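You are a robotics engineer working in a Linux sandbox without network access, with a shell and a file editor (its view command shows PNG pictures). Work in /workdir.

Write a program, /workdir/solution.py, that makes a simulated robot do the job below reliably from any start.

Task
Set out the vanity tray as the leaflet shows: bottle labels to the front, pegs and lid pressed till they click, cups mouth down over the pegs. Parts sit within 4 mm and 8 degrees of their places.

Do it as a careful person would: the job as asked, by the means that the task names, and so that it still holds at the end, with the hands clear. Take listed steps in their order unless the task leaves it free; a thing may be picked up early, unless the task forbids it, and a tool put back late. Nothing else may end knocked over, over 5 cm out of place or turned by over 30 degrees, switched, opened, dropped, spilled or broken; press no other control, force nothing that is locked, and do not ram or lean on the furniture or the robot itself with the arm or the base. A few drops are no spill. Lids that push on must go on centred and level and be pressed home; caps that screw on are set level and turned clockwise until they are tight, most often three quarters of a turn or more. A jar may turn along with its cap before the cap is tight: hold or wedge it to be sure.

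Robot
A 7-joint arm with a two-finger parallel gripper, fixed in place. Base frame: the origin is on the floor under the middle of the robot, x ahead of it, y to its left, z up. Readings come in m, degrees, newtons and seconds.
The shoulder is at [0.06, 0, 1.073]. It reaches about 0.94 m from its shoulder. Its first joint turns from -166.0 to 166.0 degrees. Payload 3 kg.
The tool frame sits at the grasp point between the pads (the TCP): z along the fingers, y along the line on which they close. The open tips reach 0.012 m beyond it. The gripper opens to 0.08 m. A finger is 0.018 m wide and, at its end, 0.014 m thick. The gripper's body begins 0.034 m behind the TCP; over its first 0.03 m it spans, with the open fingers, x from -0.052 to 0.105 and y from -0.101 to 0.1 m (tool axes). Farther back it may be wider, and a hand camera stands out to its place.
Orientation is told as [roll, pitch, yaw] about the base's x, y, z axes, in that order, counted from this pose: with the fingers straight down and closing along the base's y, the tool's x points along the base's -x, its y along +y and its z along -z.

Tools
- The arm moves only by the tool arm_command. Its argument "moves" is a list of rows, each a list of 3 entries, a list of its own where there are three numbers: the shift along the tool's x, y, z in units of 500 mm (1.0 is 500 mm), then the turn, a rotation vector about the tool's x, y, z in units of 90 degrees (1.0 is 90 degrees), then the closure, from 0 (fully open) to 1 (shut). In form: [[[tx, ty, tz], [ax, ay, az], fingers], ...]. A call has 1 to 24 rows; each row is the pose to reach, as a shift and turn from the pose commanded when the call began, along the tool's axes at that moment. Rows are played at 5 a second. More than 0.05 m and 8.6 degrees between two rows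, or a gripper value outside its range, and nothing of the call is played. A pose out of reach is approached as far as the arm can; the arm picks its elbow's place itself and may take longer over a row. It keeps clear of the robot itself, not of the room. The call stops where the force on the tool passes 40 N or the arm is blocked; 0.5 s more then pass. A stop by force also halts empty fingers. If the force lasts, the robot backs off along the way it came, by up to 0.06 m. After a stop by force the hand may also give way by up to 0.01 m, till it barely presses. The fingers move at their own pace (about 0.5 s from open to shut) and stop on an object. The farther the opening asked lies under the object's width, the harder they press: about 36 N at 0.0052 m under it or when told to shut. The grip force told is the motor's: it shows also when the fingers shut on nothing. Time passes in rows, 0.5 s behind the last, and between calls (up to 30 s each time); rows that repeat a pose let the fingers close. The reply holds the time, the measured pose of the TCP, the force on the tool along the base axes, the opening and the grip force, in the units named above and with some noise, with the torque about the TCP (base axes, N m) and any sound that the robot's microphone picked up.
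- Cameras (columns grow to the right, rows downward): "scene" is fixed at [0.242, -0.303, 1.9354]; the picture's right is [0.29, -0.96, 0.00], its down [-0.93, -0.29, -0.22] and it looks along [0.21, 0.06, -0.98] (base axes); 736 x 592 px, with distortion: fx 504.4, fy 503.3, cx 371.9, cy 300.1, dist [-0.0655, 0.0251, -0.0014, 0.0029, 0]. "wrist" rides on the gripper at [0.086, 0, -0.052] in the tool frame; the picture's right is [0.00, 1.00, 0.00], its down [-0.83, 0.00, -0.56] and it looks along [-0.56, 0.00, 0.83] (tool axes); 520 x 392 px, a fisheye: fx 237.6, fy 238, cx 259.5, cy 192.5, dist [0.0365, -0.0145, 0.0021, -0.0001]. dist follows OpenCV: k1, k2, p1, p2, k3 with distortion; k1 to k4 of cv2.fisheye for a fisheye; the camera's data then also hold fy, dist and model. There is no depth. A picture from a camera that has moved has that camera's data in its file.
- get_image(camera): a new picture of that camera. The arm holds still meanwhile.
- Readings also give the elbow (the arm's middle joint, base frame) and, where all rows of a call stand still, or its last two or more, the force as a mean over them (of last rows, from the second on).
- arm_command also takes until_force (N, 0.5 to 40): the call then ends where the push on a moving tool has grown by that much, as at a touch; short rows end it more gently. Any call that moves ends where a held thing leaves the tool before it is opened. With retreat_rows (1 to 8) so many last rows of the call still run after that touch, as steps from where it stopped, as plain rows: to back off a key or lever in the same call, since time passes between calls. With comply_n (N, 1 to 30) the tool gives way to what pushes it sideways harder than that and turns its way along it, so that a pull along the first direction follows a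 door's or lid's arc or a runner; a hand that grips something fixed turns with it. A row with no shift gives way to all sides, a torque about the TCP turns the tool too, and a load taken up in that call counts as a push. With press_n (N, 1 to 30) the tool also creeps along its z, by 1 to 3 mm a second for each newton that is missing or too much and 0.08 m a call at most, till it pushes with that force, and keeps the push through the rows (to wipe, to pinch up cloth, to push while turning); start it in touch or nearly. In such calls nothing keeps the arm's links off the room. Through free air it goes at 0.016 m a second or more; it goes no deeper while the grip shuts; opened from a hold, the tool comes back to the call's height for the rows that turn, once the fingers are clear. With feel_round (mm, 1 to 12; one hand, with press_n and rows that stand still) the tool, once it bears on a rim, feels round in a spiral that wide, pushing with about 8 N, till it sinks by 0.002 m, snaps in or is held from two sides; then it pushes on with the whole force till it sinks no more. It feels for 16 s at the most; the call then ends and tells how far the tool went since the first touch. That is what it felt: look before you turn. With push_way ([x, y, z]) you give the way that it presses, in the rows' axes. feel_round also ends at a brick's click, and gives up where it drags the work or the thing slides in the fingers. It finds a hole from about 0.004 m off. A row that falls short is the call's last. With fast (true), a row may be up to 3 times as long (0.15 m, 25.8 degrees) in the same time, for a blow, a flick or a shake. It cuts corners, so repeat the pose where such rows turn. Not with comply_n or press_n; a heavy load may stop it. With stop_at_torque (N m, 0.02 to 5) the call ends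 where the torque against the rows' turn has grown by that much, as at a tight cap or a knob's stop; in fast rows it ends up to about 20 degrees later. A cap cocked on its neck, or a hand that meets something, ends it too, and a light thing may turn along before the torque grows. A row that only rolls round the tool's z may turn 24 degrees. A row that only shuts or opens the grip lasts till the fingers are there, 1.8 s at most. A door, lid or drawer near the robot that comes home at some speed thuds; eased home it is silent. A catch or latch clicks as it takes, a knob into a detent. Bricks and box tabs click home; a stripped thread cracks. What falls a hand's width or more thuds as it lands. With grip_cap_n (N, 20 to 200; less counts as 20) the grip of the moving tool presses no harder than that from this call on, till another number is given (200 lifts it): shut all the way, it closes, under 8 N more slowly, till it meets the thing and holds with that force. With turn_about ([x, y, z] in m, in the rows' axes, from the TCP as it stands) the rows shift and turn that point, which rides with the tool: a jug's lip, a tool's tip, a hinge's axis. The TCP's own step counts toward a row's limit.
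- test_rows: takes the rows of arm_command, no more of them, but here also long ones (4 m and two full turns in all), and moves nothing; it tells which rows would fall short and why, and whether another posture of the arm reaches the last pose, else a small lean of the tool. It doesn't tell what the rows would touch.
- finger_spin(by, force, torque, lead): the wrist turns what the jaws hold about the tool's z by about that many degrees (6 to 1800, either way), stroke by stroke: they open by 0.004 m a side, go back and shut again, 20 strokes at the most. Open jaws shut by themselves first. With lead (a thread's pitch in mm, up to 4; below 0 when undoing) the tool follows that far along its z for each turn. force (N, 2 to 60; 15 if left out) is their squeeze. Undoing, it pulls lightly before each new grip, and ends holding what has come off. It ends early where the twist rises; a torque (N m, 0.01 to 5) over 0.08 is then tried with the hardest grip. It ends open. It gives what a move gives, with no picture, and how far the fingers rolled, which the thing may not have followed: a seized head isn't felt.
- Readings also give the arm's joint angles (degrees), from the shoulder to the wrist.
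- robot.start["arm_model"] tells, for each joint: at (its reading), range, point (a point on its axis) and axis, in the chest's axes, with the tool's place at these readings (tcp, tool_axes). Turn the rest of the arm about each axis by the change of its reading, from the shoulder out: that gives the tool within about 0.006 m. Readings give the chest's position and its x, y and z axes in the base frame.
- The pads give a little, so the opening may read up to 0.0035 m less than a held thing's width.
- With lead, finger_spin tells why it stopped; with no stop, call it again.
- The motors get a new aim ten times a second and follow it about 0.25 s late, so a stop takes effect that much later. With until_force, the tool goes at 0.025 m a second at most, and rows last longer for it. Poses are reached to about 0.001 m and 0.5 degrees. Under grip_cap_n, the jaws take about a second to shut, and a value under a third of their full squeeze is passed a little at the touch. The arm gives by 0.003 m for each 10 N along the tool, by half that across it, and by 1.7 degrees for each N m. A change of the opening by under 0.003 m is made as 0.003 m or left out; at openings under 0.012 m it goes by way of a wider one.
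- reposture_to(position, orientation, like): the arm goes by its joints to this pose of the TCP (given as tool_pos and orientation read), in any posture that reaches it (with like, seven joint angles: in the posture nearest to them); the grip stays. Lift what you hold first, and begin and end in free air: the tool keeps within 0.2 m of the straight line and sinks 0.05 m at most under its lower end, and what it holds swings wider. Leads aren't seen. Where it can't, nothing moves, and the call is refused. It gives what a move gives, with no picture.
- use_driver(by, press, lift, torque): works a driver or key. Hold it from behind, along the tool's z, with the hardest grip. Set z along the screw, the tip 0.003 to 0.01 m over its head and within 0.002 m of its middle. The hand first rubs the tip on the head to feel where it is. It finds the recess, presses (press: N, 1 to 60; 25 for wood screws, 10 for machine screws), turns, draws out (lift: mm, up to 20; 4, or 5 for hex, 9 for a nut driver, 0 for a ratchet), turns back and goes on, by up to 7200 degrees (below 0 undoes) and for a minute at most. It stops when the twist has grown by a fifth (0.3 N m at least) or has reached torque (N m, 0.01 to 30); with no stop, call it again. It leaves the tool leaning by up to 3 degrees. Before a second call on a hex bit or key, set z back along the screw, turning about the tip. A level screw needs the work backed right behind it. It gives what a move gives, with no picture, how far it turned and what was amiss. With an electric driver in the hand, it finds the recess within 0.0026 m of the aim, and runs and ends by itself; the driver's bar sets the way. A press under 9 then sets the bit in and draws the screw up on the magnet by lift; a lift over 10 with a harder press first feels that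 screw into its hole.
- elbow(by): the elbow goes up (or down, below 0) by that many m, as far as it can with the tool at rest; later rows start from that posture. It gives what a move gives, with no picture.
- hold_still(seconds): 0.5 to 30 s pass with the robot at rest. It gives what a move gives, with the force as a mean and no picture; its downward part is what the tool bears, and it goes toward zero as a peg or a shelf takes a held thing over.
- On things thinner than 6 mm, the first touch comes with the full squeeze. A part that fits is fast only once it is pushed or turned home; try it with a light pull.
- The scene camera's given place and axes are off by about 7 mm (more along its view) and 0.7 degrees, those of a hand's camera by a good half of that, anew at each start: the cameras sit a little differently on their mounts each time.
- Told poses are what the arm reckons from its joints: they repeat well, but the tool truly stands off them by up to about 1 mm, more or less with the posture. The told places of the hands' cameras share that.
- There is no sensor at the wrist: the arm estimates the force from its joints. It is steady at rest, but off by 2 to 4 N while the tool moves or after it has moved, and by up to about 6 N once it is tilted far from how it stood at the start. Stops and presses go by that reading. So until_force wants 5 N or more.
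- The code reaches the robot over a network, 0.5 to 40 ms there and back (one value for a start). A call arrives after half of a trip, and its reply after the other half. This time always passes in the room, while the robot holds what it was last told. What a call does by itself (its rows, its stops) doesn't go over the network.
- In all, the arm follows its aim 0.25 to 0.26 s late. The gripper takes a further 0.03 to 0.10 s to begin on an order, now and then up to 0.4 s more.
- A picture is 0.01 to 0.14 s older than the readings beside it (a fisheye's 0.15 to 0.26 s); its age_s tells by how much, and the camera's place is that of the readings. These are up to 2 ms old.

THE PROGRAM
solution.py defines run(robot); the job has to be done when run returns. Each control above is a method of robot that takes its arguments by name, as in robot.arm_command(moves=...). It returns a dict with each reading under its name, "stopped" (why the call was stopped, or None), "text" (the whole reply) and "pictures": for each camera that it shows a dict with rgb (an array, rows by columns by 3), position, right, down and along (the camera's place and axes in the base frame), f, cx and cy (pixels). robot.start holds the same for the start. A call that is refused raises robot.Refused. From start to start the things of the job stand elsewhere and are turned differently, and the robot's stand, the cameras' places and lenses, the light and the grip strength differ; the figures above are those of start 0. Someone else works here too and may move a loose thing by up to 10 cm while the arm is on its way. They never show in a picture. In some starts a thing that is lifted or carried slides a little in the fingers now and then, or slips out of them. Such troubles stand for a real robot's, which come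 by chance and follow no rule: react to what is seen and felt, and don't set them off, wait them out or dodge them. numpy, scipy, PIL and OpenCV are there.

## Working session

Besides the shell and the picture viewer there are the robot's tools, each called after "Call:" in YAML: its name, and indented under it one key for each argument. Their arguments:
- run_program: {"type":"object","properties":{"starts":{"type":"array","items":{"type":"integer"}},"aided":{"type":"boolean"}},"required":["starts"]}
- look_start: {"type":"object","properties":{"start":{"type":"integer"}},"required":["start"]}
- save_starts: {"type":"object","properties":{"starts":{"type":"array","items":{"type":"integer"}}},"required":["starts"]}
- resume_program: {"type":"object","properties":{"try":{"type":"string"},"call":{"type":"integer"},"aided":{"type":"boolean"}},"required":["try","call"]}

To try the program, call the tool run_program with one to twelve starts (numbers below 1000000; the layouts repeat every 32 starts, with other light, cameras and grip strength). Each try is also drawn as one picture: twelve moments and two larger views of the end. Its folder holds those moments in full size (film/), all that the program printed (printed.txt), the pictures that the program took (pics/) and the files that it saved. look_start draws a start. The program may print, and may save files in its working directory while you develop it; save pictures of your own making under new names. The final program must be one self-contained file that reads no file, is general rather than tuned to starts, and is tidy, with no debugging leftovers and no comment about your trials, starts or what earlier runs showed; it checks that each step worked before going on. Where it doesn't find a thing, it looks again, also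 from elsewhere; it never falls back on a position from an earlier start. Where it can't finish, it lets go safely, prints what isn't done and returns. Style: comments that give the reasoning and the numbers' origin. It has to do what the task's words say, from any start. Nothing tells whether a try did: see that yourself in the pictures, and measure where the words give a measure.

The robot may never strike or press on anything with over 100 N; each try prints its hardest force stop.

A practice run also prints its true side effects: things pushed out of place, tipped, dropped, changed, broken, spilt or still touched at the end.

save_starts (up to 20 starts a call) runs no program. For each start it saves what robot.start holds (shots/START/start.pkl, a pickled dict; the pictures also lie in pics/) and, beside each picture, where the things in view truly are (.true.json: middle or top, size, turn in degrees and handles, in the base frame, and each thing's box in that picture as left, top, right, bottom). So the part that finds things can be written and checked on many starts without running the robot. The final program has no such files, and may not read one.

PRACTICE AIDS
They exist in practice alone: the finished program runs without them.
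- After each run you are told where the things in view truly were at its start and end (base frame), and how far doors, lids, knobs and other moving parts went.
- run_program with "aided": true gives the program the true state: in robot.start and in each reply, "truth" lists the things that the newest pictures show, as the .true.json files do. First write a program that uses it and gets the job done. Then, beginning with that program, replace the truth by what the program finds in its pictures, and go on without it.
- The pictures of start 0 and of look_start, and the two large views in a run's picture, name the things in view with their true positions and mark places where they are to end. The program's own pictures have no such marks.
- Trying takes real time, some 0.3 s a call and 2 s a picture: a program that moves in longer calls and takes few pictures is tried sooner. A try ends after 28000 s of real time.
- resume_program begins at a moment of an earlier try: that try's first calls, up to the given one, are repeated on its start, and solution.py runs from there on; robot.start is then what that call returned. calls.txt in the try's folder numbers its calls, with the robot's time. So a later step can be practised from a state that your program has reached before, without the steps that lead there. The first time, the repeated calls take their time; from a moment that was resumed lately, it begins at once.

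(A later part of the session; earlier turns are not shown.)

```bash
cd /workdir && sed -n 280,402p src/g_job.py
```

```text
    def take(self, move):
        thing, arm, grip, kind = move.thing, self.arm, move.grip, move.thing.kind
        tool = thing.pose @ grip.tool
        self.move([shifted(tool, (arm.tool[2, 3] - tool[2, 3]) * UP)])
        feel = 3 * MM * (kind is SIGN and lying(thing.pose))    # for so thin a thing, the tips must be right down
        if self.lower(shifted(tool, -feel * UP), marks=[feel] * bool(feel), force=8) > 3 * MM + feel:
            self.astray.append(thing)
            raise Trouble("the hand met something on its way down")
        if kind.dent:
            # The fingers overshoot on a soft wall and come back; the wall takes a second to follow.
            for _ in range(2):
                arm.set_opening((grip.hold.width - kind.dent) * MM)
                arm.rest(1)
        else:
            arm.set_opening(0, grip_cap_n=kind.squeeze)
            # The pads give, and so the opening reads up to 3.5 mm under the width.
            if not max(grip.hold.width - 5, 1) < arm.width / MM < grip.hold.width + 3:
                self.astray.append(thing)
                raise Trouble(f"the fingers did not close on the {thing.name}")
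        origin = Place(thing.pose) if thing.host is None else Place(inverse(thing.host.pose) @ thing.pose, thing.host, 0.03)
        # The pads have centred and squared it. Along them it is off by what the hand was off.
        miss = inverse(arm.tool) @ tool
        held = stepped([miss[0, 3], 0, miss[2, 3], 0, miss[0, 2], 0]) @ inverse(grip.tool)
        self.load = load = Load(thing, grip, held, arm.width, origin, arm.tool)
        self.world.carried, thing.host, thing.seated = thing, None, False
        thing.clicked = False
        # A wide search would take one face of the thin sign for the other.
        before = load.pose
        views, others = [arm.look()], self.world.obstacles()
        support, held = load.fit(views, others, (2, 2, 2) if load.edge_on else (4, 3, 2, 2))
        rival, other = load.fit_slid(views, others, alongs=(-2.5, 2.5), slack=1)
        load.pose = other if rival > support + 0.15 and not load.edge_on else held
        note(f"  closed w{arm.width * 1000:.1f} f{arm.state['gripper_force']} s{support:.2f} r{rival:.2f}", 1000 * (load.pose - before)[:3, 3])

    # Setting down ----------------------------------------------------------------------------

    def aim(self, place):
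        """The tool's pose that has the part at the place."""
        return place.pose @ inverse(self.load.pose)

    def clear_of(self, tool, room):
        """The tool raised till the part that it holds is so far over all that is under it."""
        headroom = self.world.terrain().headroom(transform(tool, self.load.skin()), 2)
        return shifted(tool, (room - headroom) * UP)

    def feel_foot(self, place):
        """Finds by touch how far the part has slid, by setting it on the rim beside its place."""
        arm, load = self.arm, self.load
        on_rim = shifted(self.aim(place), place.depth * UP)
        # Off to the side of a pad, the push can't turn it between the pads.
        sides = np.sign([-load.pose[1, 3]]) if load.grip.hold.x else (1, -1)
        tools = np.array([shifted(on_rim, side * off * MM * unit(on_rim[:3, 1] * [1, 1, 0]))
                          for off in (7, 4) for side in sides])
        margins = self.world.terrain().margin(carried(tools, gripper_skin(arm.width)))
        beside = tools[np.minimum(margins, 4).argmax()]
        self.move([shifted(beside, (arm.tool[2, 3] - beside[2, 3]) * UP)])
        sunk = self.lower(shifted(beside, -0.012 * UP), marks=np.arange(0, 0.04, 0.006)) - 0.012
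        note("  felt", round(1000 * sunk, 1), _n())
        self.move([arm.raised(0.008)])
        if abs(sunk) > 2.5 * MM:
            load.pose = inverse(arm.tool) @ shifted(arm.tool @ load.pose, -sunk * UP)

    def gauge(self, place, views, landed, feel):
        """Finds how the part sits in the fingers now, and how a bottle's label faces in them."""
        load, others = self.load, self.world.obstacles()
        kind, before = load.thing.kind, load.pose
        support, held = load.fit(views, others, (3, 2, 2))
        rival, slid = load.fit_slid(views, others, sinks=SINKS)
        note(f"  gauge {support:.2f}", 1000 * (held - before)[:3, 3], f"slid {rival:.2f}", 1000 * (slid - before)[:3, 3], _n())
        if rival < 0.35:
            self.check_load(look=True)
        # Rims behind the part can pass for its own edges, so it takes a touch to prove a slide.
        sinks = np.linalg.norm(slid[:3, 3] - held[:3, 3]) > 3 * MM and rival > support + 0.15
        if place.snug(kind) and (feel or sinks):
            self.feel_foot(place)
            support, held = load.fit(views, others, (3, 2, 2))
        # A landing on a rim pushes one side of its foot up, which can turn it between the pads.
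        if landed or support < 0.45:
            rival, turned = load.fit_slid(views, others, sinks=(0,) if support > 0.45 else SINKS,
                                          turns=(0, -3, 3, -7, 7, -12, 12), slack=2)
            note(f"  refit {support:.2f} turned {rival:.2f}", 1000 * (turned - load.pose)[:3, 3], round(gap(turned, load.pose)[1] / DEG))
            held = turned if rival > support + (0.1 if landed else 0.25) else held
        load.pose = held
        if kind is BOTTLE and not lying(load.origin.pose):
            turn = label_turn(load.thing, [(view, view.tool @ held) for view in views], others)
            note("  label", turn and round(turn / DEG))
            if turn is not None:
                load.pose, load.thing.label = held @ upright(0, 0, 0, turn), 1e3 * np.abs(wrap(ROUND_ABOUT))
            elif place.host:
                load.thing.label = 0
                raise Trouble("its label is not where it seemed to be")

    def line_up(self, place, landed, feel):
        """Looks at the part and its place from two heights over it, and corrects for both."""
        arm, world, load, views = self.arm, self.world, self.load, []
        for room in (0.04, 0.02):
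            self.move([self.clear_of(self.aim(place), room)], stride=0.02)
            views.append(arm.look())
        if not load.edge_on:
            self.gauge(place, views, landed, feel)
        elif place.host:    # it hardly shows against the tray
            self.feel_foot(place)
        if place.host:
            for view in views:
                view.own.append((load.thing.kind.shape, view.tool @ load.pose))
            world.realign(place.host, views)
        if world.terrain().headroom(transform(self.aim(place), gripper_skin(load.grip.opening)), 0) < -2 * MM:
            raise Trouble("held as it is now, it leaves the hand no room")

    def insert(self, place, offset):
        """Lowers the part at its place, off by so much; tells how high it stuck, or 0 if it is in."""
        arm, load = self.arm, self.load
        home = shifted(self.aim(place), offset)
        start = shifted(home, (place.depth + 6 * MM) * UP)
        self.move([shifted(start, max(arm.tool[2, 3] - start[2, 3], 0) * UP)], stride=0.012)
        arm.clicked = False
        height = self.lower(shifted(home, -3 * MM * UP), marks=(place.depth + 3 * MM, 3 * MM)) - 3 * MM
        # If the floor does not come, the part has been pushed up in the fingers. But a cup is held
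        # too lightly for the floor to be felt.
        if height < -2.4 * MM and not load.thing.kind.dent:
            height = self.lower(shifted(home, -0.013 * UP), marks=(0.004, 0.01)) - 0.013
        note("  lowered", 1000 * offset[:2], 1000 * (arm.tool - home)[:3, 3], "of", place.depth * 1000, arm.state["ft_force"], _n())
```

```bash
cd /workdir && cat src/d_find.py
```

```text
# ----------------------------------------------------------------------------------------------
# Finding things
# ----------------------------------------------------------------------------------------------

# Ratings. Things in their true places get 0.3 to 0.9, chance matches with other things seldom over 0.25.
GONE, FOUND, SURE, PLAIN = 0.12, 0.2, 0.28, 0.55


def note(*words):
    print(*words)


def likeness(tints, colour):
    """From 0 to 1. Shade and gloss change brightness a lot, and strong colours more than pale ones."""
    spread = 0.075 + 0.1 * np.hypot(*colour[:2])
    apart = np.maximum(tints, np.float32([-1, -1, BLACK[2]])) - np.float32(colour)
    return np.exp(-0.5 * ((apart / np.float32([spread, spread, 0.55])) ** 2).sum(-1))


def hue_match(tints, colour):
    """From 0 to 1. It keeps what is merely grey, like the tray or a shadow, from passing for a pale colour."""
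    hue = np.subtract(colour, WHITE)[:2]
    if np.linalg.norm(hue) < 0.055:
        return 1
    return np.clip(2 * (tints[..., :2] - WHITE[:2]) @ hue / (hue @ hue), 0.2, 1)


def colour_match(colour, points, views, others=()):
    """How well the pictures show this colour at these points."""
    match = np.concatenate([likeness(view.tint(view.sample(view.project(points[view.clear(points, others)])[0])), colour)
                            for view in views])
    return match.mean() if len(match) else 0.0


class Search:
    """Seeks things on a patch of the counter.

    The pictures are laid on level planes. On the plane at the height of a thing's top, that top
    shows in its true form and in the same place in all of them, while everything else blurs."""

    def __init__(self, views, frame, size, cell, others=()):
        self.views, self.frame, self.cell, self.others = views, frame, cell, list(others)
        x, y = (np.arange(-side / 2, side / 2, cell) for side in size)
        self.grid = np.stack(np.meshgrid(x, y, 0.0), -1)[:, :, 0].astype(np.float32)
        self.planes = {}
        self.terrain = Terrain(self.others, frame[2, 3])

    def plane(self, height):
        """At this height (mm): the edges, as doubled directions, and the tints."""
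        if height not in self.planes:
            points = transform(self.frame, self.grid + height * MM * UP)
            total = np.full(points.shape[:2], 0.3, np.float32)
            edges, tints = np.zeros(total.shape, np.complex64), np.zeros(points.shape, np.float32)
            for view in self.views:
                sparse = points[1::3, 1::3]
                clear = view.clear(sparse.reshape(-1, 3), self.others).reshape(sparse.shape[:2])
                if not clear.any():
                    continue
                distance = np.linalg.norm(sparse - view.eye, axis=2)
                # A picture counts by the pixels that it spends on the place.
                weight = clear * (view.eye[2] - sparse[..., 2]).clip(0) / distance ** 3
                weight = cv2.resize(weight.astype(np.float32), points.shape[1::-1])
                blur = 0.35 * self.cell * view.focal[0] / max(distance[clear].min(), 0.1)
                image = cv2.GaussianBlur(view.rgb, (0, 0), max(blur, 0.6))
                laid = view.sample(view.project(points)[0], image)
                slope = (cv2.Sobel(laid, -1, 1, 0) + 1j * cv2.Sobel(laid, -1, 0, 1)) / 8
                doubled = (slope ** 2).mean(2)
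                # Shadows make broad slopes, edges narrow ones; the grain's are up to about 1.5.
                sharp = cv2.morphologyEx(np.sqrt(np.abs(doubled)), cv2.MORPH_TOPHAT, np.ones((5, 5))) ** 2
                edges += weight * doubled / (np.abs(doubled) + 1e-6) * sharp / (sharp + 1.5 ** 2)
                tints += weight[..., None] * view.tint(laid)
                total += weight
            self.planes[height] = edges / total, tints / total[..., None]
        return self.planes[height]

    def scan(self, thing, rest, turn):
        """Slides and turns the resting thing over the patch: the (score, pose) of each peak."""
        kind, eye = thing.kind, transform(inverse(rest), 0.4 * UP)
        points, tangents, _ = kind.shape.edges(eye)
        tangents = tangents @ rest[:3, :3].T
        crown = np.flatnonzero(~kind.shape.hides(eye, points, -0.4 * MM) & (np.abs(tangents[:, 2]) < 0.7))
        crown = crown[::len(crown) // 90 + 1]
        points, tangents, core = transform(rest, points[crown]), tangents[crown], kind.colour_points(rest)
        size = np.linalg.norm(points[:, :2], axis=1).max()
        turn = turn or (np.pi if lying(rest) else kind.period * DEG / 2)
        yaws = np.arange(-turn, turn, 1.5 * self.cell / size) if turn else [0.0]
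        pad = int(size / self.cell) + 3
        rows, columns = self.grid.shape[:2]

        def padded(image):
            return np.pad(cv2.GaussianBlur(image.astype(np.float32), (0, 0), 0.7), pad)

        def windows(images, samples):
            corners = (np.rint(samples[:, :2] / self.cell).astype(int) + pad).tolist()
            return [image[row:row + rows, column:column + columns] for image, (column, row) in zip(images, corners)]

        def at_levels(samples, make):
            levels = [3 * round(z / MM / 3) for z in samples[:, 2]]
            images = {z: padded(make(*self.plane(z))) for z in set(levels)}
            return [images[z] for z in levels]

        real, imaginary = (at_levels(points, lambda edges, _: part(edges)) for part in (np.real, np.imag))
        colours = at_levels(core, lambda _, tints: likeness(tints, thing.colour) ** 0.5 * hue_match(tints, thing.colour))
        best, best_yaw = np.full((rows, columns), -1.0, np.float32), np.zeros((rows, columns))
        for yaw in yaws:
            axes = rotation(yaw * UP).T
            x, y, _ = (tangents @ axes).T
            score = np.zeros((rows, columns), np.float32)
            for images, factors in ((real, y * y - x * x), (imaginary, -2 * x * y)):
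                for window, factor in zip(windows(images, points @ axes), factors / len(points)):
                    cv2.scaleAdd(window, factor, score, score)
            if len(core):
                score *= sum(windows(colours, core @ axes)) / len(core)
            best_yaw[score > best] = yaw
            best = np.maximum(best, score)
        peaks = np.argwhere((best == cv2.dilate(best, np.ones((7, 7), np.uint8))) & (best > 0.01))
        peaks = sorted(map(tuple, peaks), key=lambda at: -best[at])[:20]
        return [(best[at], self.frame @ upright(*self.grid[at], best_yaw[at]) @ rest) for at in peaks]

    def candidates(self, thing, count, rests=(np.eye(4),), turn=None):
        """The likeliest poses of the thing, resting in one of these ways and turned by up to turn."""
        peaks = [peak for rest in rests for peak in self.scan(thing, rest, turn)]
        return [T for _, T in sorted(peaks, key=lambda peak: -peak[0])[:count]]


def ways_to_rest(kind):
    """The poses in which a thing may be found over a point of the counter, in groups by likelihood."""
    yield [kind.resting()] * (kind is not SIGN)
    if kind.holds:
        on_tray = (TRAY_FLOOR, TRAY_TOP)
        yield [kind.resting(*lie) for lie in kind.lies]
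        yield [kind.resting(*lie, level) for lie in kind.lies + ((0, 0),) * (kind is not SIGN) for level in on_tray]
        # With one end up on something, in steps that the search can tell apart.
        length = kind.shape.corners()[:, 2].max() / MM
        slopes = np.degrees(np.arcsin(np.arange(12, min(0.7 * length, 110), 12) / length))
        yield [kind.resting(tip + side * slope, spin, level) for tip, spin in kind.lies
               for slope in slopes for side in (-1, 1) for level in (0, TRAY_TOP - 4)
               ] + [kind.resting(90, 90 + roll) for roll in (-20, 20) if kind is SIGN]


def leanings(kind, T):
    """Poses of a thing that leans, with its top where it is when it stands at T."""
    top = pose(kind.shape.corners()[:, 2].max() * UP)
    return [T @ top @ pose(axes=rotation(lean * DEG * way)) @ inverse(top)
            for lean in (6, 12, 19, 27) for way in circle(1, 0, sides=8)]


def top_first(kind, T, views, others):
    """A lying part's pose, turned end for end if need be. The long boxes have yellow tops, and
    the others have their names printed near their tops."""
    width, thickness, length = np.ptp(kind.shape.corners(), axis=0)
    turned = T @ pose(length * UP, rotation((0, np.pi, 0)))
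    if kind.shape.cones:
        note("   ends", [sum(view.confirms(kind.shape, each, others) for view in views) for each in (T, turned)])
        return max(T, turned, key=lambda each: sum(view.confirms(kind.shape, each, others) for view in views))
    if kind in (KIT, COMB):
        return max(T, turned, key=lambda each: colour_match(YELLOW, transform(each, [(length - 2 * MM) * UP]), views, others))
    marks = np.zeros(2)
    for view, side in product(views, (-1, 1)):
        across, along = np.meshgrid(np.linspace(-0.35, 0.35, 15) * width, np.linspace(0.76, 0.85, 9) * length)
        ends = transform(T, [np.stack([across, 0 * across + side * thickness / 2, z], -1)
                             for z in (along, length - along)])
        sight = view.eye - ends.mean((0, 1, 2))
        if view.clear(ends[:, ::4, ::7].reshape(-1, 3), others).all():
            weight = max(side * T[:3, 1] @ unit(sight) - 0.2, 0) / (sight @ sight)
            marks += weight * view.tint(view.sample(view.project(ends)[0]))[..., 2].std(2).mean(1)
    note("   marks", marks)
    T = T if marks[0] >= marks[1] else turned
    return T @ upright(0, 0, 0, np.pi * (T[2, 1] > 0))     # both faces are printed; call the upper one its front


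ROUND_ABOUT = np.arange(0, 360, 2) * DEG       # a bottle's wall, counted from its -y ...
LABEL_LEVELS = np.arange(21.0, 57.0, 0.5)       # ... and the heights (mm) of its label


def label_band(half_width):
    """For each turn of the label: where round the wall a centred mark of this half width is."""
    apart = np.abs(wrap(ROUND_ABOUT[:, None] - ROUND_ABOUT)) / DEG
    return np.clip((half_width - apart) / 6 + 0.5, 0, 1)


def unrolled(T, view, others):
    """The wall of a bottle at T, laid flat: its tints, its print, and how squarely each column shows."""
    normals = np.stack([np.sin(ROUND_ABOUT), -np.cos(ROUND_ABOUT), 0 * ROUND_ABOUT], 1)
    wall = transform(T, (13.9 * normals[:, None] + LABEL_LEVELS[:, None] * UP) * MM)
    facing = (unit(view.eye - wall.mean(1)) * (normals @ T[:3, :3].T)).sum(1)
    clear = view.clear(wall[:, 4::8].reshape(-1, 3), others).reshape(len(wall), -1).all(1)
    tints = view.tint(view.sample(view.project(wall)[0]))
    # Print is darker than the blank paper over and under it, whatever the shading.
    ink = cv2.morphologyEx(cv2.GaussianBlur(tints[..., 2], (0, 0), 1.5), cv2.MORPH_BLACKHAT, np.ones((1, 19)))
    return tints, ink, facing * clear


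def label_misfit(bottle, view, others):
    """For each turn of the label: how badly that would explain a picture from afar.

    The label is pale paper that reaches 62 degrees to either side; on the white bottle only its
    lines of print show."""
    tints, ink, facing = unrolled(bottle.pose, view, others)
    # A column counts by the square of the pixels that a degree of it takes up.
    weight = (facing > 0.25) * (0.1 * facing / np.linalg.norm(view.eye - bottle.pose[:3, 3] - 0.04 * UP)) ** 2

    def compare(seen, half_width):
        return (label_band(half_width) - seen.clip(0, 1)) ** 2 @ weight

    if bottle.colour != WHITE:
        own = np.array(bottle.colour[:2])
        return 3 * compare(1.6 - 2 * np.median(tints[..., :2], 1) @ own / (own @ own), 62)
    lines = [(grey_closing(ink[:, np.abs(LABEL_LEVELS - level) < 2.6].max(1), 5, mode="wrap"), half_width)
             for level, half_width in bottle.lines]
    return sum(compare((line - 0.02) / 0.06, half_width - 2) for line, half_width in lines)


def label_turn(bottle, sightings, others):
    """The label's turn from close by, in (view, bottle's pose) pairs; None if its print does not show."""
    expected = sum(label_band(half_width)[..., None] * np.exp(-0.5 * ((LABEL_LEVELS - level) / 1.5) ** 2)
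                   for level, half_width in bottle.lines)[..., 5:-7].reshape(len(ROUND_ABOUT), -1)
    match = 0
    for view, T in sightings:
        _, ink, facing = unrolled(T, view, others)
        ink = ink[:, 5:-7]      # without the paper's edges
        weight = np.repeat(np.clip(facing / max(facing.max(), 0.3) - 0.4, 0, 0.25), ink.shape[1]) + 1e-9
        weight /= weight.sum()
        seen, wanted = ink.ravel() - ink.ravel() @ weight, expected - (expected @ weight)[:, None]
        match += wanted @ (weight * seen) / np.sqrt((wanted ** 2 @ weight + 1e-3) * (seen ** 2 @ weight + 1e-6))
    # A label that faces the camera correlates by 0.6 to 0.9, a bare wall by under 0.3.
    return wrap(ROUND_ABOUT[match.argmax()]) if match.max() > 0.5 * len(sightings) else None


def caught(kind, place):
    """The poses in which a part can come to rest at its place without being properly in."""
    if kind is SIGN and place.host:     # it tips till it lies against the side of its slot
        return [place.pose @ stepped([0, play / 2, 0, play / place.depth, 0, 0]) for play in (-1.7 * MM, 1.7 * MM)]
    half = kind.shape.corners()[:, :2].max(0)
    if half.min() < 15 * MM or not 0 < place.depth < 12 * MM:
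        return []           # a slim part would fall either in or over
    poses = []
    for way in np.array([(1, 0, 0), (-1, 0, 0), (0, 1, 0), (0, -1, 0)]):    # the side that is up on the rim
        reach = half @ np.abs(way[:2])
        tipped = pose(-reach * way, rotation(np.cross(way, UP) * np.arcsin(place.depth / (2 * reach))))
        poses.append(place.pose @ tipped @ pose((reach + 2.5 * MM) * way))
    return poses


def least(misfit):
    """The index of the best turn. Where several fit alike, as on a side not yet seen, the middle one."""
    return (gaussian_filter1d(misfit, 1, mode="wrap") + 0.02 * gaussian_filter1d(misfit, 20, mode="wrap")).argmin()


@dataclass
class Sighting:
    pose: np.ndarray = None
    rating: float = 0
    host: Thing = None      # what the thing seems to stand in


def likeliest(*sightings):
    return max(sightings, key=lambda sighting: sighting.rating, default=Sighting())


class World:
    """What is known of where things are."""

    def __init__(self):
        self.things = make_things()
        self.tray = self.things["tray"]
        self.counter = COUNTER
        self.extent = None      # the part of the counter on which things were found
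        self.carried = None

    def standing(self, *but):
        return [thing for thing in self.things.values()
                if thing.pose is not None and thing is not self.carried and thing not in but]

    def obstacles(self, *but):
        return [(thing.kind.shape, thing.pose) for thing in self.standing(*but)]

    def terrain(self, *but):
        return Terrain(self.obstacles(*but), self.counter)

    def put(self, thing, T):
        """Sets a thing's pose, and with it those of all that stands in it."""
        for other in self.things.values():
            if other.host is thing and other.pose is not None and thing.pose is not None:
                self.put(other, T @ inverse(thing.pose) @ other.pose)
        thing.pose = T

    def seats(self, thing):
        host, *place = thing.seat
        return [Place(upright(*np.array(place) * MM, turn * DEG), self.things[host], thing.depth * MM)
                for turn in thing.turns]

    def in_seat(self, thing):
        """Whether the thing is where it belongs, by somewhat less than the task allows."""
        middle = thing.kind.shape.corners().mean(0)
        return (thing.clicked or not thing.clicks) and any(np.linalg.norm(transform(thing.pose, middle) - transform(seat.pose, middle)) < 3.8 * MM
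                   and (lean_of(thing.pose) if len(thing.turns) > 2 else gap(thing.pose, seat.pose)[1]) < 7 * DEG
                   for seat in self.seats(thing))

    def refine(self, thing, T, views, doubt=3 * MM, free=False):
        """Fits a resting thing that is within about doubt of T: its pose and a rating from 0 to 1.
        If free, its height and lean are as doubtful as its place."""
        kind, others = thing.kind, self.obstacles(thing)
        corners = transform(T, kind.shape.corners())
        middle = (corners.min(0) + corners.max(0)) / 2
        views = sorted((view for view in views if view.project(corners)[1].any()),
                       key=lambda view: np.linalg.norm(view.eye - middle))[:7]
        if not views:
            return T, 0.0
        reach = np.clip(1.5 * doubt * views[0].focal[0] / np.linalg.norm(views[0].eye - middle), 3, 14)
        size = np.linalg.norm(corners[:, :2] - middle[:2], axis=1).max()
        turn = doubt / size if kind.period or lean_of(T) > 10 * DEG else 0
        if kind is SIGN and lean_of(T) < 20 * DEG:
            turn = 0.2 * DEG    # its slot tells its turn better than its own edges do
        # The slim things that come in holders have play there, and may lean.
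        lean = 1.5 * DEG if thing.home or lean_of(T) > 2 * DEG else 0
        height, lean = (doubt, 5 * DEG) if free else (0.5 * MM, lean)
        T, fit = fit_pose(kind.shape, T, views, [doubt, doubt, height, lean, lean, turn],
                          np.rint(np.geomspace(reach, 2, 4 + 3 * free)), others)
        colour = colour_match(thing.colour, kind.colour_points(T), views, others) if thing.colour else 1
        return T, fit.support * colour * min(fit.count / 30, 1)

    def realign(self, host, views):
        """Measures anew, from close by, what a part is about to be set into."""
        start, doubt = host.pose, 1.5 * MM
        if host.seated:     # what it holds may hide it, but it has little play in its pocket
            self.realign(host.host, views)
            start, doubt = min((seat.pose for seat in self.seats(host)), key=lambda T: gap(T, host.pose)[1]), 0.7 * MM
        T, rating = self.refine(host, start, views, doubt)
        note(f"  host {rating:.2f}", host.name, 1000 * (T[:3, 3] - start[:3, 3]))
        self.put(host, T)

    def vacant(self, thing, T):
        """Whether no other thing is known to be where this one would be."""
        inner = transform(T, thing.kind.shape.corners().mean(0)[None])
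        kin = [other for other in self.things.values() if thing in (other, other.host)]
        return not any(shape.hides(transform(inverse(at), inner + MM), transform(inverse(at), inner), 0)[0]
                       for shape, at in self.obstacles(*kin))

    def best(self, thing, guesses, views, doubt=3 * MM):
        rated = [self.refine(thing, T, views, doubt) for T in guesses]
        return max(rated, key=lambda pair: pair[1], default=(None, 0.0))

    def missing(self, things, view):
        """Those of these things whose places the picture shows well, but not them."""
        gone = []
        for thing in things:
            others = self.obstacles(thing)
            core = thing.kind.colour_points(thing.pose)
            if (len(core) and np.linalg.norm(core.mean(0) - view.eye) < 0.33 and view.clear(core, others).mean() > 0.7
                    and len(view.visible_edges(thing.kind.shape, thing.pose, others)[0]) >= 30):
                rating = self.refine(thing, thing.pose, [view])[1]
                if rating < 0.25: note(f"   review {thing.name} {rating:.2f} at {np.linalg.norm(core.mean(0) - view.eye):.2f}", _n())
                if rating < GONE:
                    gone.append(thing)
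        return gone

    def home(self, thing):
        holder, x, z = thing.home
        return Place(pose((x * MM, 0, z * MM)), self.things[holder], 0.03)

    def search_for(self, thing, search, groups=4):
        """The likeliest pose on the patch. The odder a pose, the more it has to show."""
        kind, doubt = thing.kind, 1.2 * search.cell

        def sighting(guess, oddness, free=False):
            T, rating = self.refine(thing, guess, search.views, doubt, free)
            return Sighting(T, rating * (1 if search.terrain.bears(kind, T) else 0.7) - oddness)

        best, guesses = Sighting(), []
        for oddness, rests in zip(0.03 * np.arange(groups), ways_to_rest(kind)):
            new = [T for T in search.candidates(thing, 12, rests) if self.vacant(thing, T)][:8]
            found = likeliest(*(sighting(T, oddness) for T in new))
            note(f"   search {thing.name} {oddness:.2f} {len(rests)} {found.rating:.2f}")
            best = likeliest(best, found)
            if best.rating > PLAIN and not lying(best.pose):
                return best
            if new:
                guesses += [found.pose] + (new[:6] if lying(found.pose) else leanings(kind, found.pose))
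        if groups > 3 and kind.holds:   # it may be propped on a rim, or lean on another part
            found = likeliest(*(sighting(T, 0.1, free=True) for T in guesses))
            note(f"   search free {found.rating:.2f}")
            best = likeliest(best, found)
        return best

    def search_round(self, thing, near, views):
        """Seeks a thing within 14 cm of this pose."""
        kind = thing.kind
        size = np.linalg.norm(kind.shape.corners()[:, :2], axis=1).max()
        cell = np.clip(size / 25, 2.5 * MM, 5 * MM)
        there = Sighting(*self.refine(thing, near, views, 1.2 * cell), thing.host)
        note(f"   relocate {thing.name} there {there.rating:.2f}")
        if thing.host and there.rating > FOUND and gap(there.pose, thing.pose)[0] < 4 * MM:
            return there
        patch = (0.28 + max(2 * size, kind.shape.corners()[:, 2].max()),) * 2
        search = Search(views, upright(*kind.middle(near)[:2], self.counter), patch, cell, self.obstacles(thing))
        options = [self.search_for(thing, search)]
        if search.terrain.bears(kind, there.pose):
            options.append(Sighting(there.pose, there.rating - 0.03 * lying(near)))
        # It may have fallen back into its holder, or into its seat.
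        for place in ([self.home(thing)] if thing.home else []) + (self.seats(thing)[:1] if thing.seat else []):
            if place.host.pose is not None and gap(place.pose, near)[0] < 0.14:
                T, rating = self.best(thing, [place.pose] + caught(kind, place), views, 1.5 * MM)
                options.append(Sighting(T, rating + 0.03, place.host))
        return likeliest(*options)

    def whole_counter(self, views, *but):
        return Search(views, self.tray.pose @ pose((0, 0.03, 0)), (1.36, 0.66), 2.5 * MM, self.obstacles(*but))

    def accept(self, thing, sighting, views):
        """Takes a sighting for true, and settles what the thing's form leaves open."""
        T, last, kind = sighting.pose, thing.pose, thing.kind
        if lying(T):
            T = top_first(kind, T, views, self.obstacles(thing))
        elif last is not None and not lying(last):
            # Of the turns that look alike, the nearest: what stands in the thing has not changed sides.
            turn = yaw_of(T) - yaw_of(last)
            T = T @ upright(0, 0, 0, (wrap(turn, kind.period * DEG) if kind.period else 0) - turn)
        if last is None or gap(T, last)[0] > 4 * MM:
            thing.seated, thing.clicked, thing.label = False, False, 0
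        thing.host = sighting.host
        self.put(thing, T)
        self.read_label(thing, views)

    def read_label(self, thing, views):
        """Adds these pictures to what is known of a bottle's label, and turns its pose to match."""
        if thing.kind is BOTTLE and not thing.seated and not lying(thing.pose):
            misfit = thing.label + sum(label_misfit(thing, view, self.obstacles(thing)) for view in views)
            thing.label = np.roll(misfit, -least(misfit))
            thing.pose = thing.pose @ upright(0, 0, 0, ROUND_ABOUT[least(misfit)])

    def take_stock(self, views):
        """Finds the things that have no pose yet, standing as they were handed out."""
        def settle(thing, sighting):
            if sighting.rating < 0.3: note("found", thing.name, round(sighting.rating, 2))
            if sighting.rating > FOUND:
                self.accept(thing, sighting, views)

        leaflet = self.things["leaflet"]
        if leaflet.pose is None:    # it stands behind the tray, facing the front
            search = Search(views, self.tray.pose @ pose((0.1, 0.25, 0)), (1.0, 0.4), 5 * MM, self.obstacles())
            settle(leaflet, Sighting(*self.best(leaflet, search.candidates(leaflet, 3, turn=35 * DEG), views, 8 * MM)))
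        # White things show faintly on the white counter, so they are sought once the rest is masked.
        for white in (False, True):
            search = self.whole_counter(views)
            for thing in self.things.values():
                if thing.pose is None and thing is not leaflet and (thing.colour == WHITE) == white:
                    home = thing.home and self.home(thing)
                    if home and home.host.pose is not None:
                        guesses, doubt = [home.pose] + caught(thing.kind, home), (0.2 if thing.kind is SIGN else 2) * MM
                        settle(thing, Sighting(*self.best(thing, guesses, views, doubt), home.host))
                    if thing.pose is None:
                        settle(thing, self.search_for(thing, search, groups=1))
```

```bash
cd /workdir && cat src/c_parts.py
```

```text
# ----------------------------------------------------------------------------------------------
# The set. Sizes (mm) and colours were measured on the parts; fronts are towards their own -y.
# ----------------------------------------------------------------------------------------------

COUNTER = 0.74          # the counter's nominal height; the calibration measures it anew
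TRAY_TOP, TRAY_FLOOR = 20, 10
CADDY_TOP, CELL_FLOOR = 62, 5
DISH_TOP, DISH_FLOOR = 22, 14
PEG_X = (93.8, 174.4)
BOTTLE_X = (-84.1, -39.1, 5.9, 50.9)
BACK_ROW, FRONT_ROW, SLOT = 40.1, -49.7, (144.1, -54.6)
# The caddy's cells: x, y, length, width.
CELLS = {"yellow carton": (-23.2, -13.4, 42.5, 19), "pink carton": (23.2, -13.4, 42.5, 19),
         "teal kit": (-31.3, 12.6, 28.4, 19.6), "comb": (0, 12.6, 28.4, 15.7),
         "orange kit": (31.3, 12.6, 28.4, 19.6)}


def tray_shape():
    shape = Shape().solid(rectangle(440, 180, 0), rectangle(440, 180, TRAY_TOP))
    shape.outline(rectangle(438, 179, TRAY_TOP - 0.7), spare=12, spacing=12)
    rounds = [(30, -174, BACK_ROW), (25, 22.9, BACK_ROW)] + [(38.6, x, BACK_ROW) for x in PEG_X]
    levels = (TRAY_FLOOR, TRAY_TOP + 5)
    for radius, x, y in rounds + [(15, x, FRONT_ROW) for x in BOTTLE_X]:
        shape.ring(radius, TRAY_TOP, x, y, hollow=True)
        shape.solid(*(circle(radius, z, x, y, sides=12) for z in levels), cut=True)
    for length, width, x, y in [(102.2, 60.2, -74, BACK_ROW), (84.2, 58.2, -164, FRONT_ROW),
                                (62, 4.7, *SLOT)]:
        shape.outline(rectangle(length, width, TRAY_TOP, x, y), hollow=True, spacing=4)
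        shape.solid(*(rectangle(length, width, z, x, y) for z in levels), cut=True)
    return shape


def caddy_shape():
    foot, top = rectangle(99.6, 57.6, 0), rectangle(99.6, 57.6, CADDY_TOP)
    shape = Shape().solid(foot, top).outline(foot, spare=5).outline(top, spare=5)
    for x, y, length, width in CELLS.values():
        shape.outline(rectangle(length, width, CADDY_TOP, x, y), hollow=True)
    return shape


def rack_shape():
    shape = Shape().box(309, 49, 35, spare=5)
    for x in (-45, 12):                             # two cells that stay empty
        shape.outline(rectangle(41.5, 17.5, 35, x), hollow=True)
    return shape


def on_leaflet(*places):
    """Points of the sheet, which leans back by 30 degrees, from their x and their way up it."""
    return np.array([(x, up * np.cos(60 * DEG), 6.6 + up * np.sin(60 * DEG)) for x, up in places])


def leaflet_shape():
    face = on_leaflet((-210, 0), (210, 0), (210, 300), (-210, 300))
    return Shape().solid(face, rectangle(420, 170, 0, y=83)).outline(face, spacing=12)


def dispenser_shape():
    shape = Shape().lathe([(28.8, 0), (28.8, 115), (25, 127), (16, 138), (16, 152.5), (4, 152.5),
                           (4, 179), (11.7, 179), (11.7, 189.5)],
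                          [(28.8, 1), (16, 152.5), (11.7, 179), (11.7, 189.5)])
    shape.solid(rectangle(7.6, 27, 184, y=-23.5), rectangle(1, 27, 187.5, y=-23.5))     # the spout
    for x in (-3.8, 3.8):
        shape.line((x, -11, 184), (x, -37, 184), spacing=1.5)
    return shape


def jar_shape():
    shape = Shape().lathe([(24, 0), (24, 55)], [(24, 0), (23.9, 55), (17.8, 45.2)])     # the last: its cotton pads
    return shape.solid(circle(21, 45, sides=20), circle(21, 60, sides=20), cut=True)


def sign_shape():
    shape = Shape().box(60, 3, 80)
    for x in (-30, 30):     # seen edge on, as it is in the hand, only its ends tell where it is
        for z in (0, 80):
            shape.line((x, -1.5, z), (x, 1.5, z), spare=0.9, spacing=0.7)
    return shape


def dish_shape():
    shape = Shape().solid(rectangle(82, 56, 0), rectangle(82, 56, DISH_FLOOR))
    for length, width, x, y in [(9, 56, -36.5, 0), (9, 56, 36.5, 0), (82, 9, 0, -23.5), (82, 9, 0, 23.5)]:
        shape.solid(rectangle(length, width, DISH_FLOOR, x, y), rectangle(length, width, DISH_TOP, x, y))
    for length, width, z in [(82, 56, 0), (81.5, 55.5, 21.5), (65, 39, 21)]:
        shape.outline(rectangle(length, width, z), spare=6)
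    return shape


@dataclass
class Hold:
    """A way to take a part from above. At yaw 0 the fingers close along its y, the camera at -x."""
    width: float            # of the part between the pads
    tips: float             # how low the finger tips go on it
    yaws: tuple = tuple(range(0, 360, 15))
    x: float = 0
    slack: float = 0        # how far the hand may also be off that place, along the pads
    spare: float = 6        # between each open pad and the part
    cost: float = 0
    final: bool = True      # fit for seating the part, not only for setting it aside
    tilts: tuple = (0, 8, -8, 16, -16, 24, -24, 32, -32, 40, -40, 48, -48, 56, -56)


ACROSS, LENGTHWISE = (0, 180), (90, 270)
ON_SIDE, ON_A_FACE = ((90, 0),), ((90, 90), (90, 0))


@dataclass(eq=False)
class Kind:
    """What all parts of one sort share."""
    shape: Shape
    period: float           # the turn (degrees) after which its form is the same; 0 if it is round
    core: list              # inner points at which its colour shows from above
    holds: list = ()
    wobble: float = 0       # the planner's cost of standing it on the bare counter
    squeeze: float = 200    # the most that the fingers may press it with (N); 200 is no limit
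    dent: float = 0         # if even 20 N would crush it: how far the fingers may press it in
    alike: tuple = (0,)     # the turns (degrees) after which it looks nearly the same from afar
    lies: tuple = ()        # how it can lie once it has fallen over: tipped and spun by so many degrees
    waists: tuple = ()      # the places (mm) along its axis where it can be gripped then ...
    flanks: tuple = ()      # ... and where its colour shows, if a label is at those

    def middle(self, T):
        return transform(T, self.shape.corners()[:, 2].max() / 2 * UP)

    def colour_points(self, T):
        """Where its colour shows when it is at T."""
        points = np.outer(self.flanks or self.waists, UP) if lying(T) and self.waists else self.core
        return transform(T, np.reshape(points, (-1, 3)) * MM)

    def resting(self, tip=0, spin=0, level=0):
        """Its pose over the origin: spun about its axis, tipped towards x, and borne at this level (mm)."""
        T = pose(axes=rotation((0, tip * DEG, 0)) @ rotation(spin * DEG * UP))
        corners = transform(T, self.shape.corners())
        low, high = corners.min(0), corners.max(0)
        return shifted(T, (-(low[0] + high[0]) / 2, 0, level * MM - low[2]))


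def along_x(z, *places):
    return [(x, 0, z) for x in places]


def round_z(radius, z):
    return circle(radius, z, sides=4).tolist()


def turned(profile, rings):
    return Shape().lathe(profile, rings)


TRAY = Kind(tray_shape(), 360, [])
LEAFLET = Kind(leaflet_shape(), 360,        # its colour is that of its darkest pictures
               on_leaflet((100, 36), (145, 36), (190, 36), (-15, 29), (55, 20), (-160, 136)))
RACK = Kind(rack_shape(), 360, along_x(34, -148, -74, -16, 148))
BLOCK = Kind(Shape().box(99.5, 39.5, 20), 180, along_x(20, -42, 0, 42))
PEG = Kind(turned([(4.8, 0), (4.8, 6), (7.8, 6), (7.8, 58.6), (5, 61.8)],
                  [(7.6, 6.2), (7.8, 58.6), (5, 61.8)]), 0,
           along_x(52, -3, 3) + along_x(36, -3, 3), [Hold(16, 42, slack=6)], wobble=4,
           lies=ON_SIDE, waists=(53, 46, 30))
CUP = Kind(turned([(36, 0), (36, 4), (34.3, 4), (26.3, 85.3)], [(26.3, 85.3), (33.6, 12.5)]), 0,
           round_z(14, 84), [Hold(59, 52, slack=5)], dent=4, lies=((96.8, 0),), waists=(62, 50))
JAR = Kind(jar_shape(), 0, round_z(22, 54),
           [Hold(48, 37, slack=6), Hold(48, 44, cost=0.5)], lies=ON_SIDE, waists=(46, 30))
LID = Kind(turned([(16.8, 0), (17, 9), (23.5, 9), (23.5, 12.6), (7.9, 12.6), (7.9, 26.2), (5.9, 28.2)],
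                  [(16.8, 0.2), (23.5, 9.1), (23.4, 12.9), (7.9, 26.2), (5.9, 28.2)]), 0,
           round_z(15, 11), [Hold(16, 14.8)], lies=((139, 0),), waists=(10.8,))
CADDY = Kind(caddy_shape(), 360, along_x(CADDY_TOP - 1, -47, -15, 15, 47),
             [Hold(58, 44, ACROSS, slack=20), Hold(58, 52, ACROSS, slack=20, cost=1),
              Hold(58, 44, ACROSS, slack=42, cost=2, final=False)], alike=(0, 180))
CARTON = Kind(Shape().box(39.8, 16, 100, foot=1.5), 180, along_x(100, -12, 0, 12),
              [Hold(16, 80, ACROSS, slack=12), Hold(40, 80, LENGTHWISE, cost=1),
               Hold(16, 90, ACROSS, slack=18, cost=2, final=False), Hold(40, 90, LENGTHWISE, slack=6, cost=2, final=False)],
              squeeze=20, lies=ON_A_FACE, waists=(88, 70, 55, 40))
KIT = Kind(Shape().box(26, 17, 190, foot=1.5), 180, along_x(190, -6, 6), [Hold(17, 168, ACROSS)], wobble=4, squeeze=20,
           lies=ON_A_FACE, waists=(176, 150, 105, 80, 50))
COMB = Kind(Shape().box(26, 13, 150, foot=1.5), 180, along_x(120, -6, 6), [Hold(13, 131, ACROSS)], wobble=4, squeeze=20,
            lies=ON_A_FACE, waists=(137, 110, 75, 45))
DISPENSER = Kind(dispenser_shape(), 360, round_z(8, 152) + round_z(5, 188),
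                 [Hold(23.4, 174, LENGTHWISE), Hold(23.4, 174, (70, 110, 250, 290), cost=0.5)],
                 alike=tuple(range(0, 360, 4)), lies=ON_SIDE, waists=(104, 85), flanks=(5, 132, 146, 184))
DISH = Kind(dish_shape(), 180, along_x(22, -37, -15, 15, 37),
            [Hold(9, 17, LENGTHWISE, x, slack=7, tilts=(0, 8, -8, 16, -16)) for x in (-36.5, 36.5)] + [Hold(56, 8, ACROSS, slack=22)])
SOAP = Kind(Shape().box(52.3, 30.5, 19.5, foot=1.2, spare=5), 180, along_x(20, -16, 0, 16),
            [Hold(54, 9.5, LENGTHWISE, slack=7), Hold(34, 9.5, ACROSS, slack=15),
             Hold(34, 12.5, ACROSS, slack=15, cost=3)])
# A bottle is seated with the camera before its label, so that the label's way can be measured.
BOTTLE = Kind(turned([(14, 0), (14, 63), (10.4, 67), (10.4, 83.5)], [(13.9, 1.5), (10, 83.5)]), 0, round_z(3, 82),
              [Hold(20, 68, (90,), spare=4), Hold(20, 68, (75, 105), spare=4, cost=0.5),
               Hold(20, 68, (60, 120), spare=4, cost=2), Hold(20, 68, final=False)],
              lies=ON_SIDE, waists=(76, 54), flanks=(76, 70, 12))
SIGN = Kind(sign_shape(), 180, along_x(79.5, -18, 0, 18), [Hold(3, 62, ACROSS)], wobble=np.inf,
            lies=((90, 90),), waists=(72, 56, 20))


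@dataclass(eq=False)
class Thing:
    name: str
    kind: Kind
    colour: tuple = None    # as View.tint gives it
    home: tuple = None      # a part that comes in a holder: the holder's name, and x and z in it
    seat: tuple = None      # what it goes into: that thing's name, and x, y and z of its foot there
    depth: float = 10       # how far its foot goes under the rim of its seat
    turns: tuple = (0,)     # the ways (degrees) that it may face in its seat
    clicks: bool = False    # whether it has to be pressed home ...
    clicked: bool = False   # ... and whether that has been heard
    covers: str = None      # what must be in place under it
    lines: list = ()        # a bottle: the height (mm) and half width (degrees) of each line of print
    pose: np.ndarray = None
    host: "Thing" = None    # what it stands in now
    seated: bool = False
    failed: tuple = ()      # the grips that led to trouble
    label: np.ndarray = 0   # a bottle: the misfit of each turn of its label, from all pictures so far


@dataclass
class Place:
    """Where a part can stand: in the frame of the thing that holds it, or else on the counter."""
    local: np.ndarray
    host: Thing = None
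    depth: float = 0        # how far (m) its foot goes under the host's rim

    @property
    def pose(self):
        return self.local if self.host is None else self.host.pose @ self.local

    def snug(self, kind):
        """Whether a part of this kind has so little play here that it may land on the rim."""
        return self.host is not None and kind not in (CUP, SOAP)


WHITE, BLACK, YELLOW = (0, -0.02, 0), (0.02, -0.04, -1.4), (0.08, -0.56, -0.15)


def make_things():
    """The furniture, and then the parts in the leaflet's order."""
    any_way, either = tuple(range(0, 360, 15)), (0, 180)

    def on_tray(x, y, z=TRAY_FLOOR):
        return "tray", x, y, z

    def in_caddy(name, kind, colour, home=None):
        return Thing(name, kind, colour, home and ("rack", home, 5),
                     ("caddy", *CELLS[name][:2], CELL_FLOOR), CADDY_TOP - CELL_FLOOR, either)

    sides = list(zip(("left", "right"), (-25, 25), PEG_X))
    bottles = [("shampoo", (0.35, -0.33, -0.1), [(37.7, 52)]), ("conditioner", WHITE, [(37.5, 50)]),
               ("shower gel", (-0.36, -0.32, -0.4), [(40, 45), (34.5, 21)]),
               ("body lotion", (-0.21, 0.32, -0.2), [(39.7, 28), (34.5, 37)])]
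    return {thing.name: thing for thing in [
        Thing("tray", TRAY), Thing("leaflet", LEAFLET, (0.03, -0.06, -0.9)),
        Thing("rack", RACK, (0.2, -0.24, -0.3)), Thing("peg block", BLOCK, (0.19, -0.2, -0.42)),
        *[Thing(f"{side} peg", PEG, (0.2, -0.5, -0.45), ("peg block", home, 14),
                on_tray(x, BACK_ROW, 4), 6, any_way, clicks=True) for side, home, x in sides],
        *[Thing(f"{side} cup", CUP, WHITE, seat=on_tray(x, BACK_ROW), turns=any_way, covers=f"{side} peg")
          for side, _, x in sides],
        Thing("jar", JAR, (-0.1, -0.06, -0.6), seat=on_tray(22.9, BACK_ROW), turns=any_way),
        Thing("lid", LID, (0.2, -0.21, -0.36), None, ("jar", 0, 0, 47.5), 7.5, any_way, clicks=True),
        Thing("caddy", CADDY, BLACK, seat=on_tray(-74, BACK_ROW)),
        in_caddy("yellow carton", CARTON, YELLOW),
        in_caddy("pink carton", CARTON, (0.25, 0.05, -0.12)),
        # With both kits beside it, in the rack or in the caddy, the hand can't get down to the comb.
        in_caddy("orange kit", KIT, (0.37, -0.3, -0.12), home=51),
        in_caddy("comb", COMB, (-0.06, -0.03, -0.6), home=85),
        in_caddy("teal kit", KIT, (-0.5, 0.12, -0.3), home=125),
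        Thing("dispenser", DISPENSER, BLACK, seat=on_tray(-174, BACK_ROW)),
        Thing("dish", DISH, WHITE, seat=on_tray(-164, FRONT_ROW), turns=either),
        Thing("soap", SOAP, (0.12, 0.26, -0.2), None, ("dish", 0, 0, DISH_FLOOR), DISH_TOP - DISH_FLOOR, either),
        *[Thing(name, BOTTLE, colour, seat=on_tray(x, FRONT_ROW), lines=[(49.7, 37), *title, (27, 25)])
          for (name, colour, title), x in zip(bottles, BOTTLE_X)],
        Thing("sign", SIGN, (0.03, -0.09, -0.15), ("rack", -112, 5), on_tray(*SLOT))]}
```

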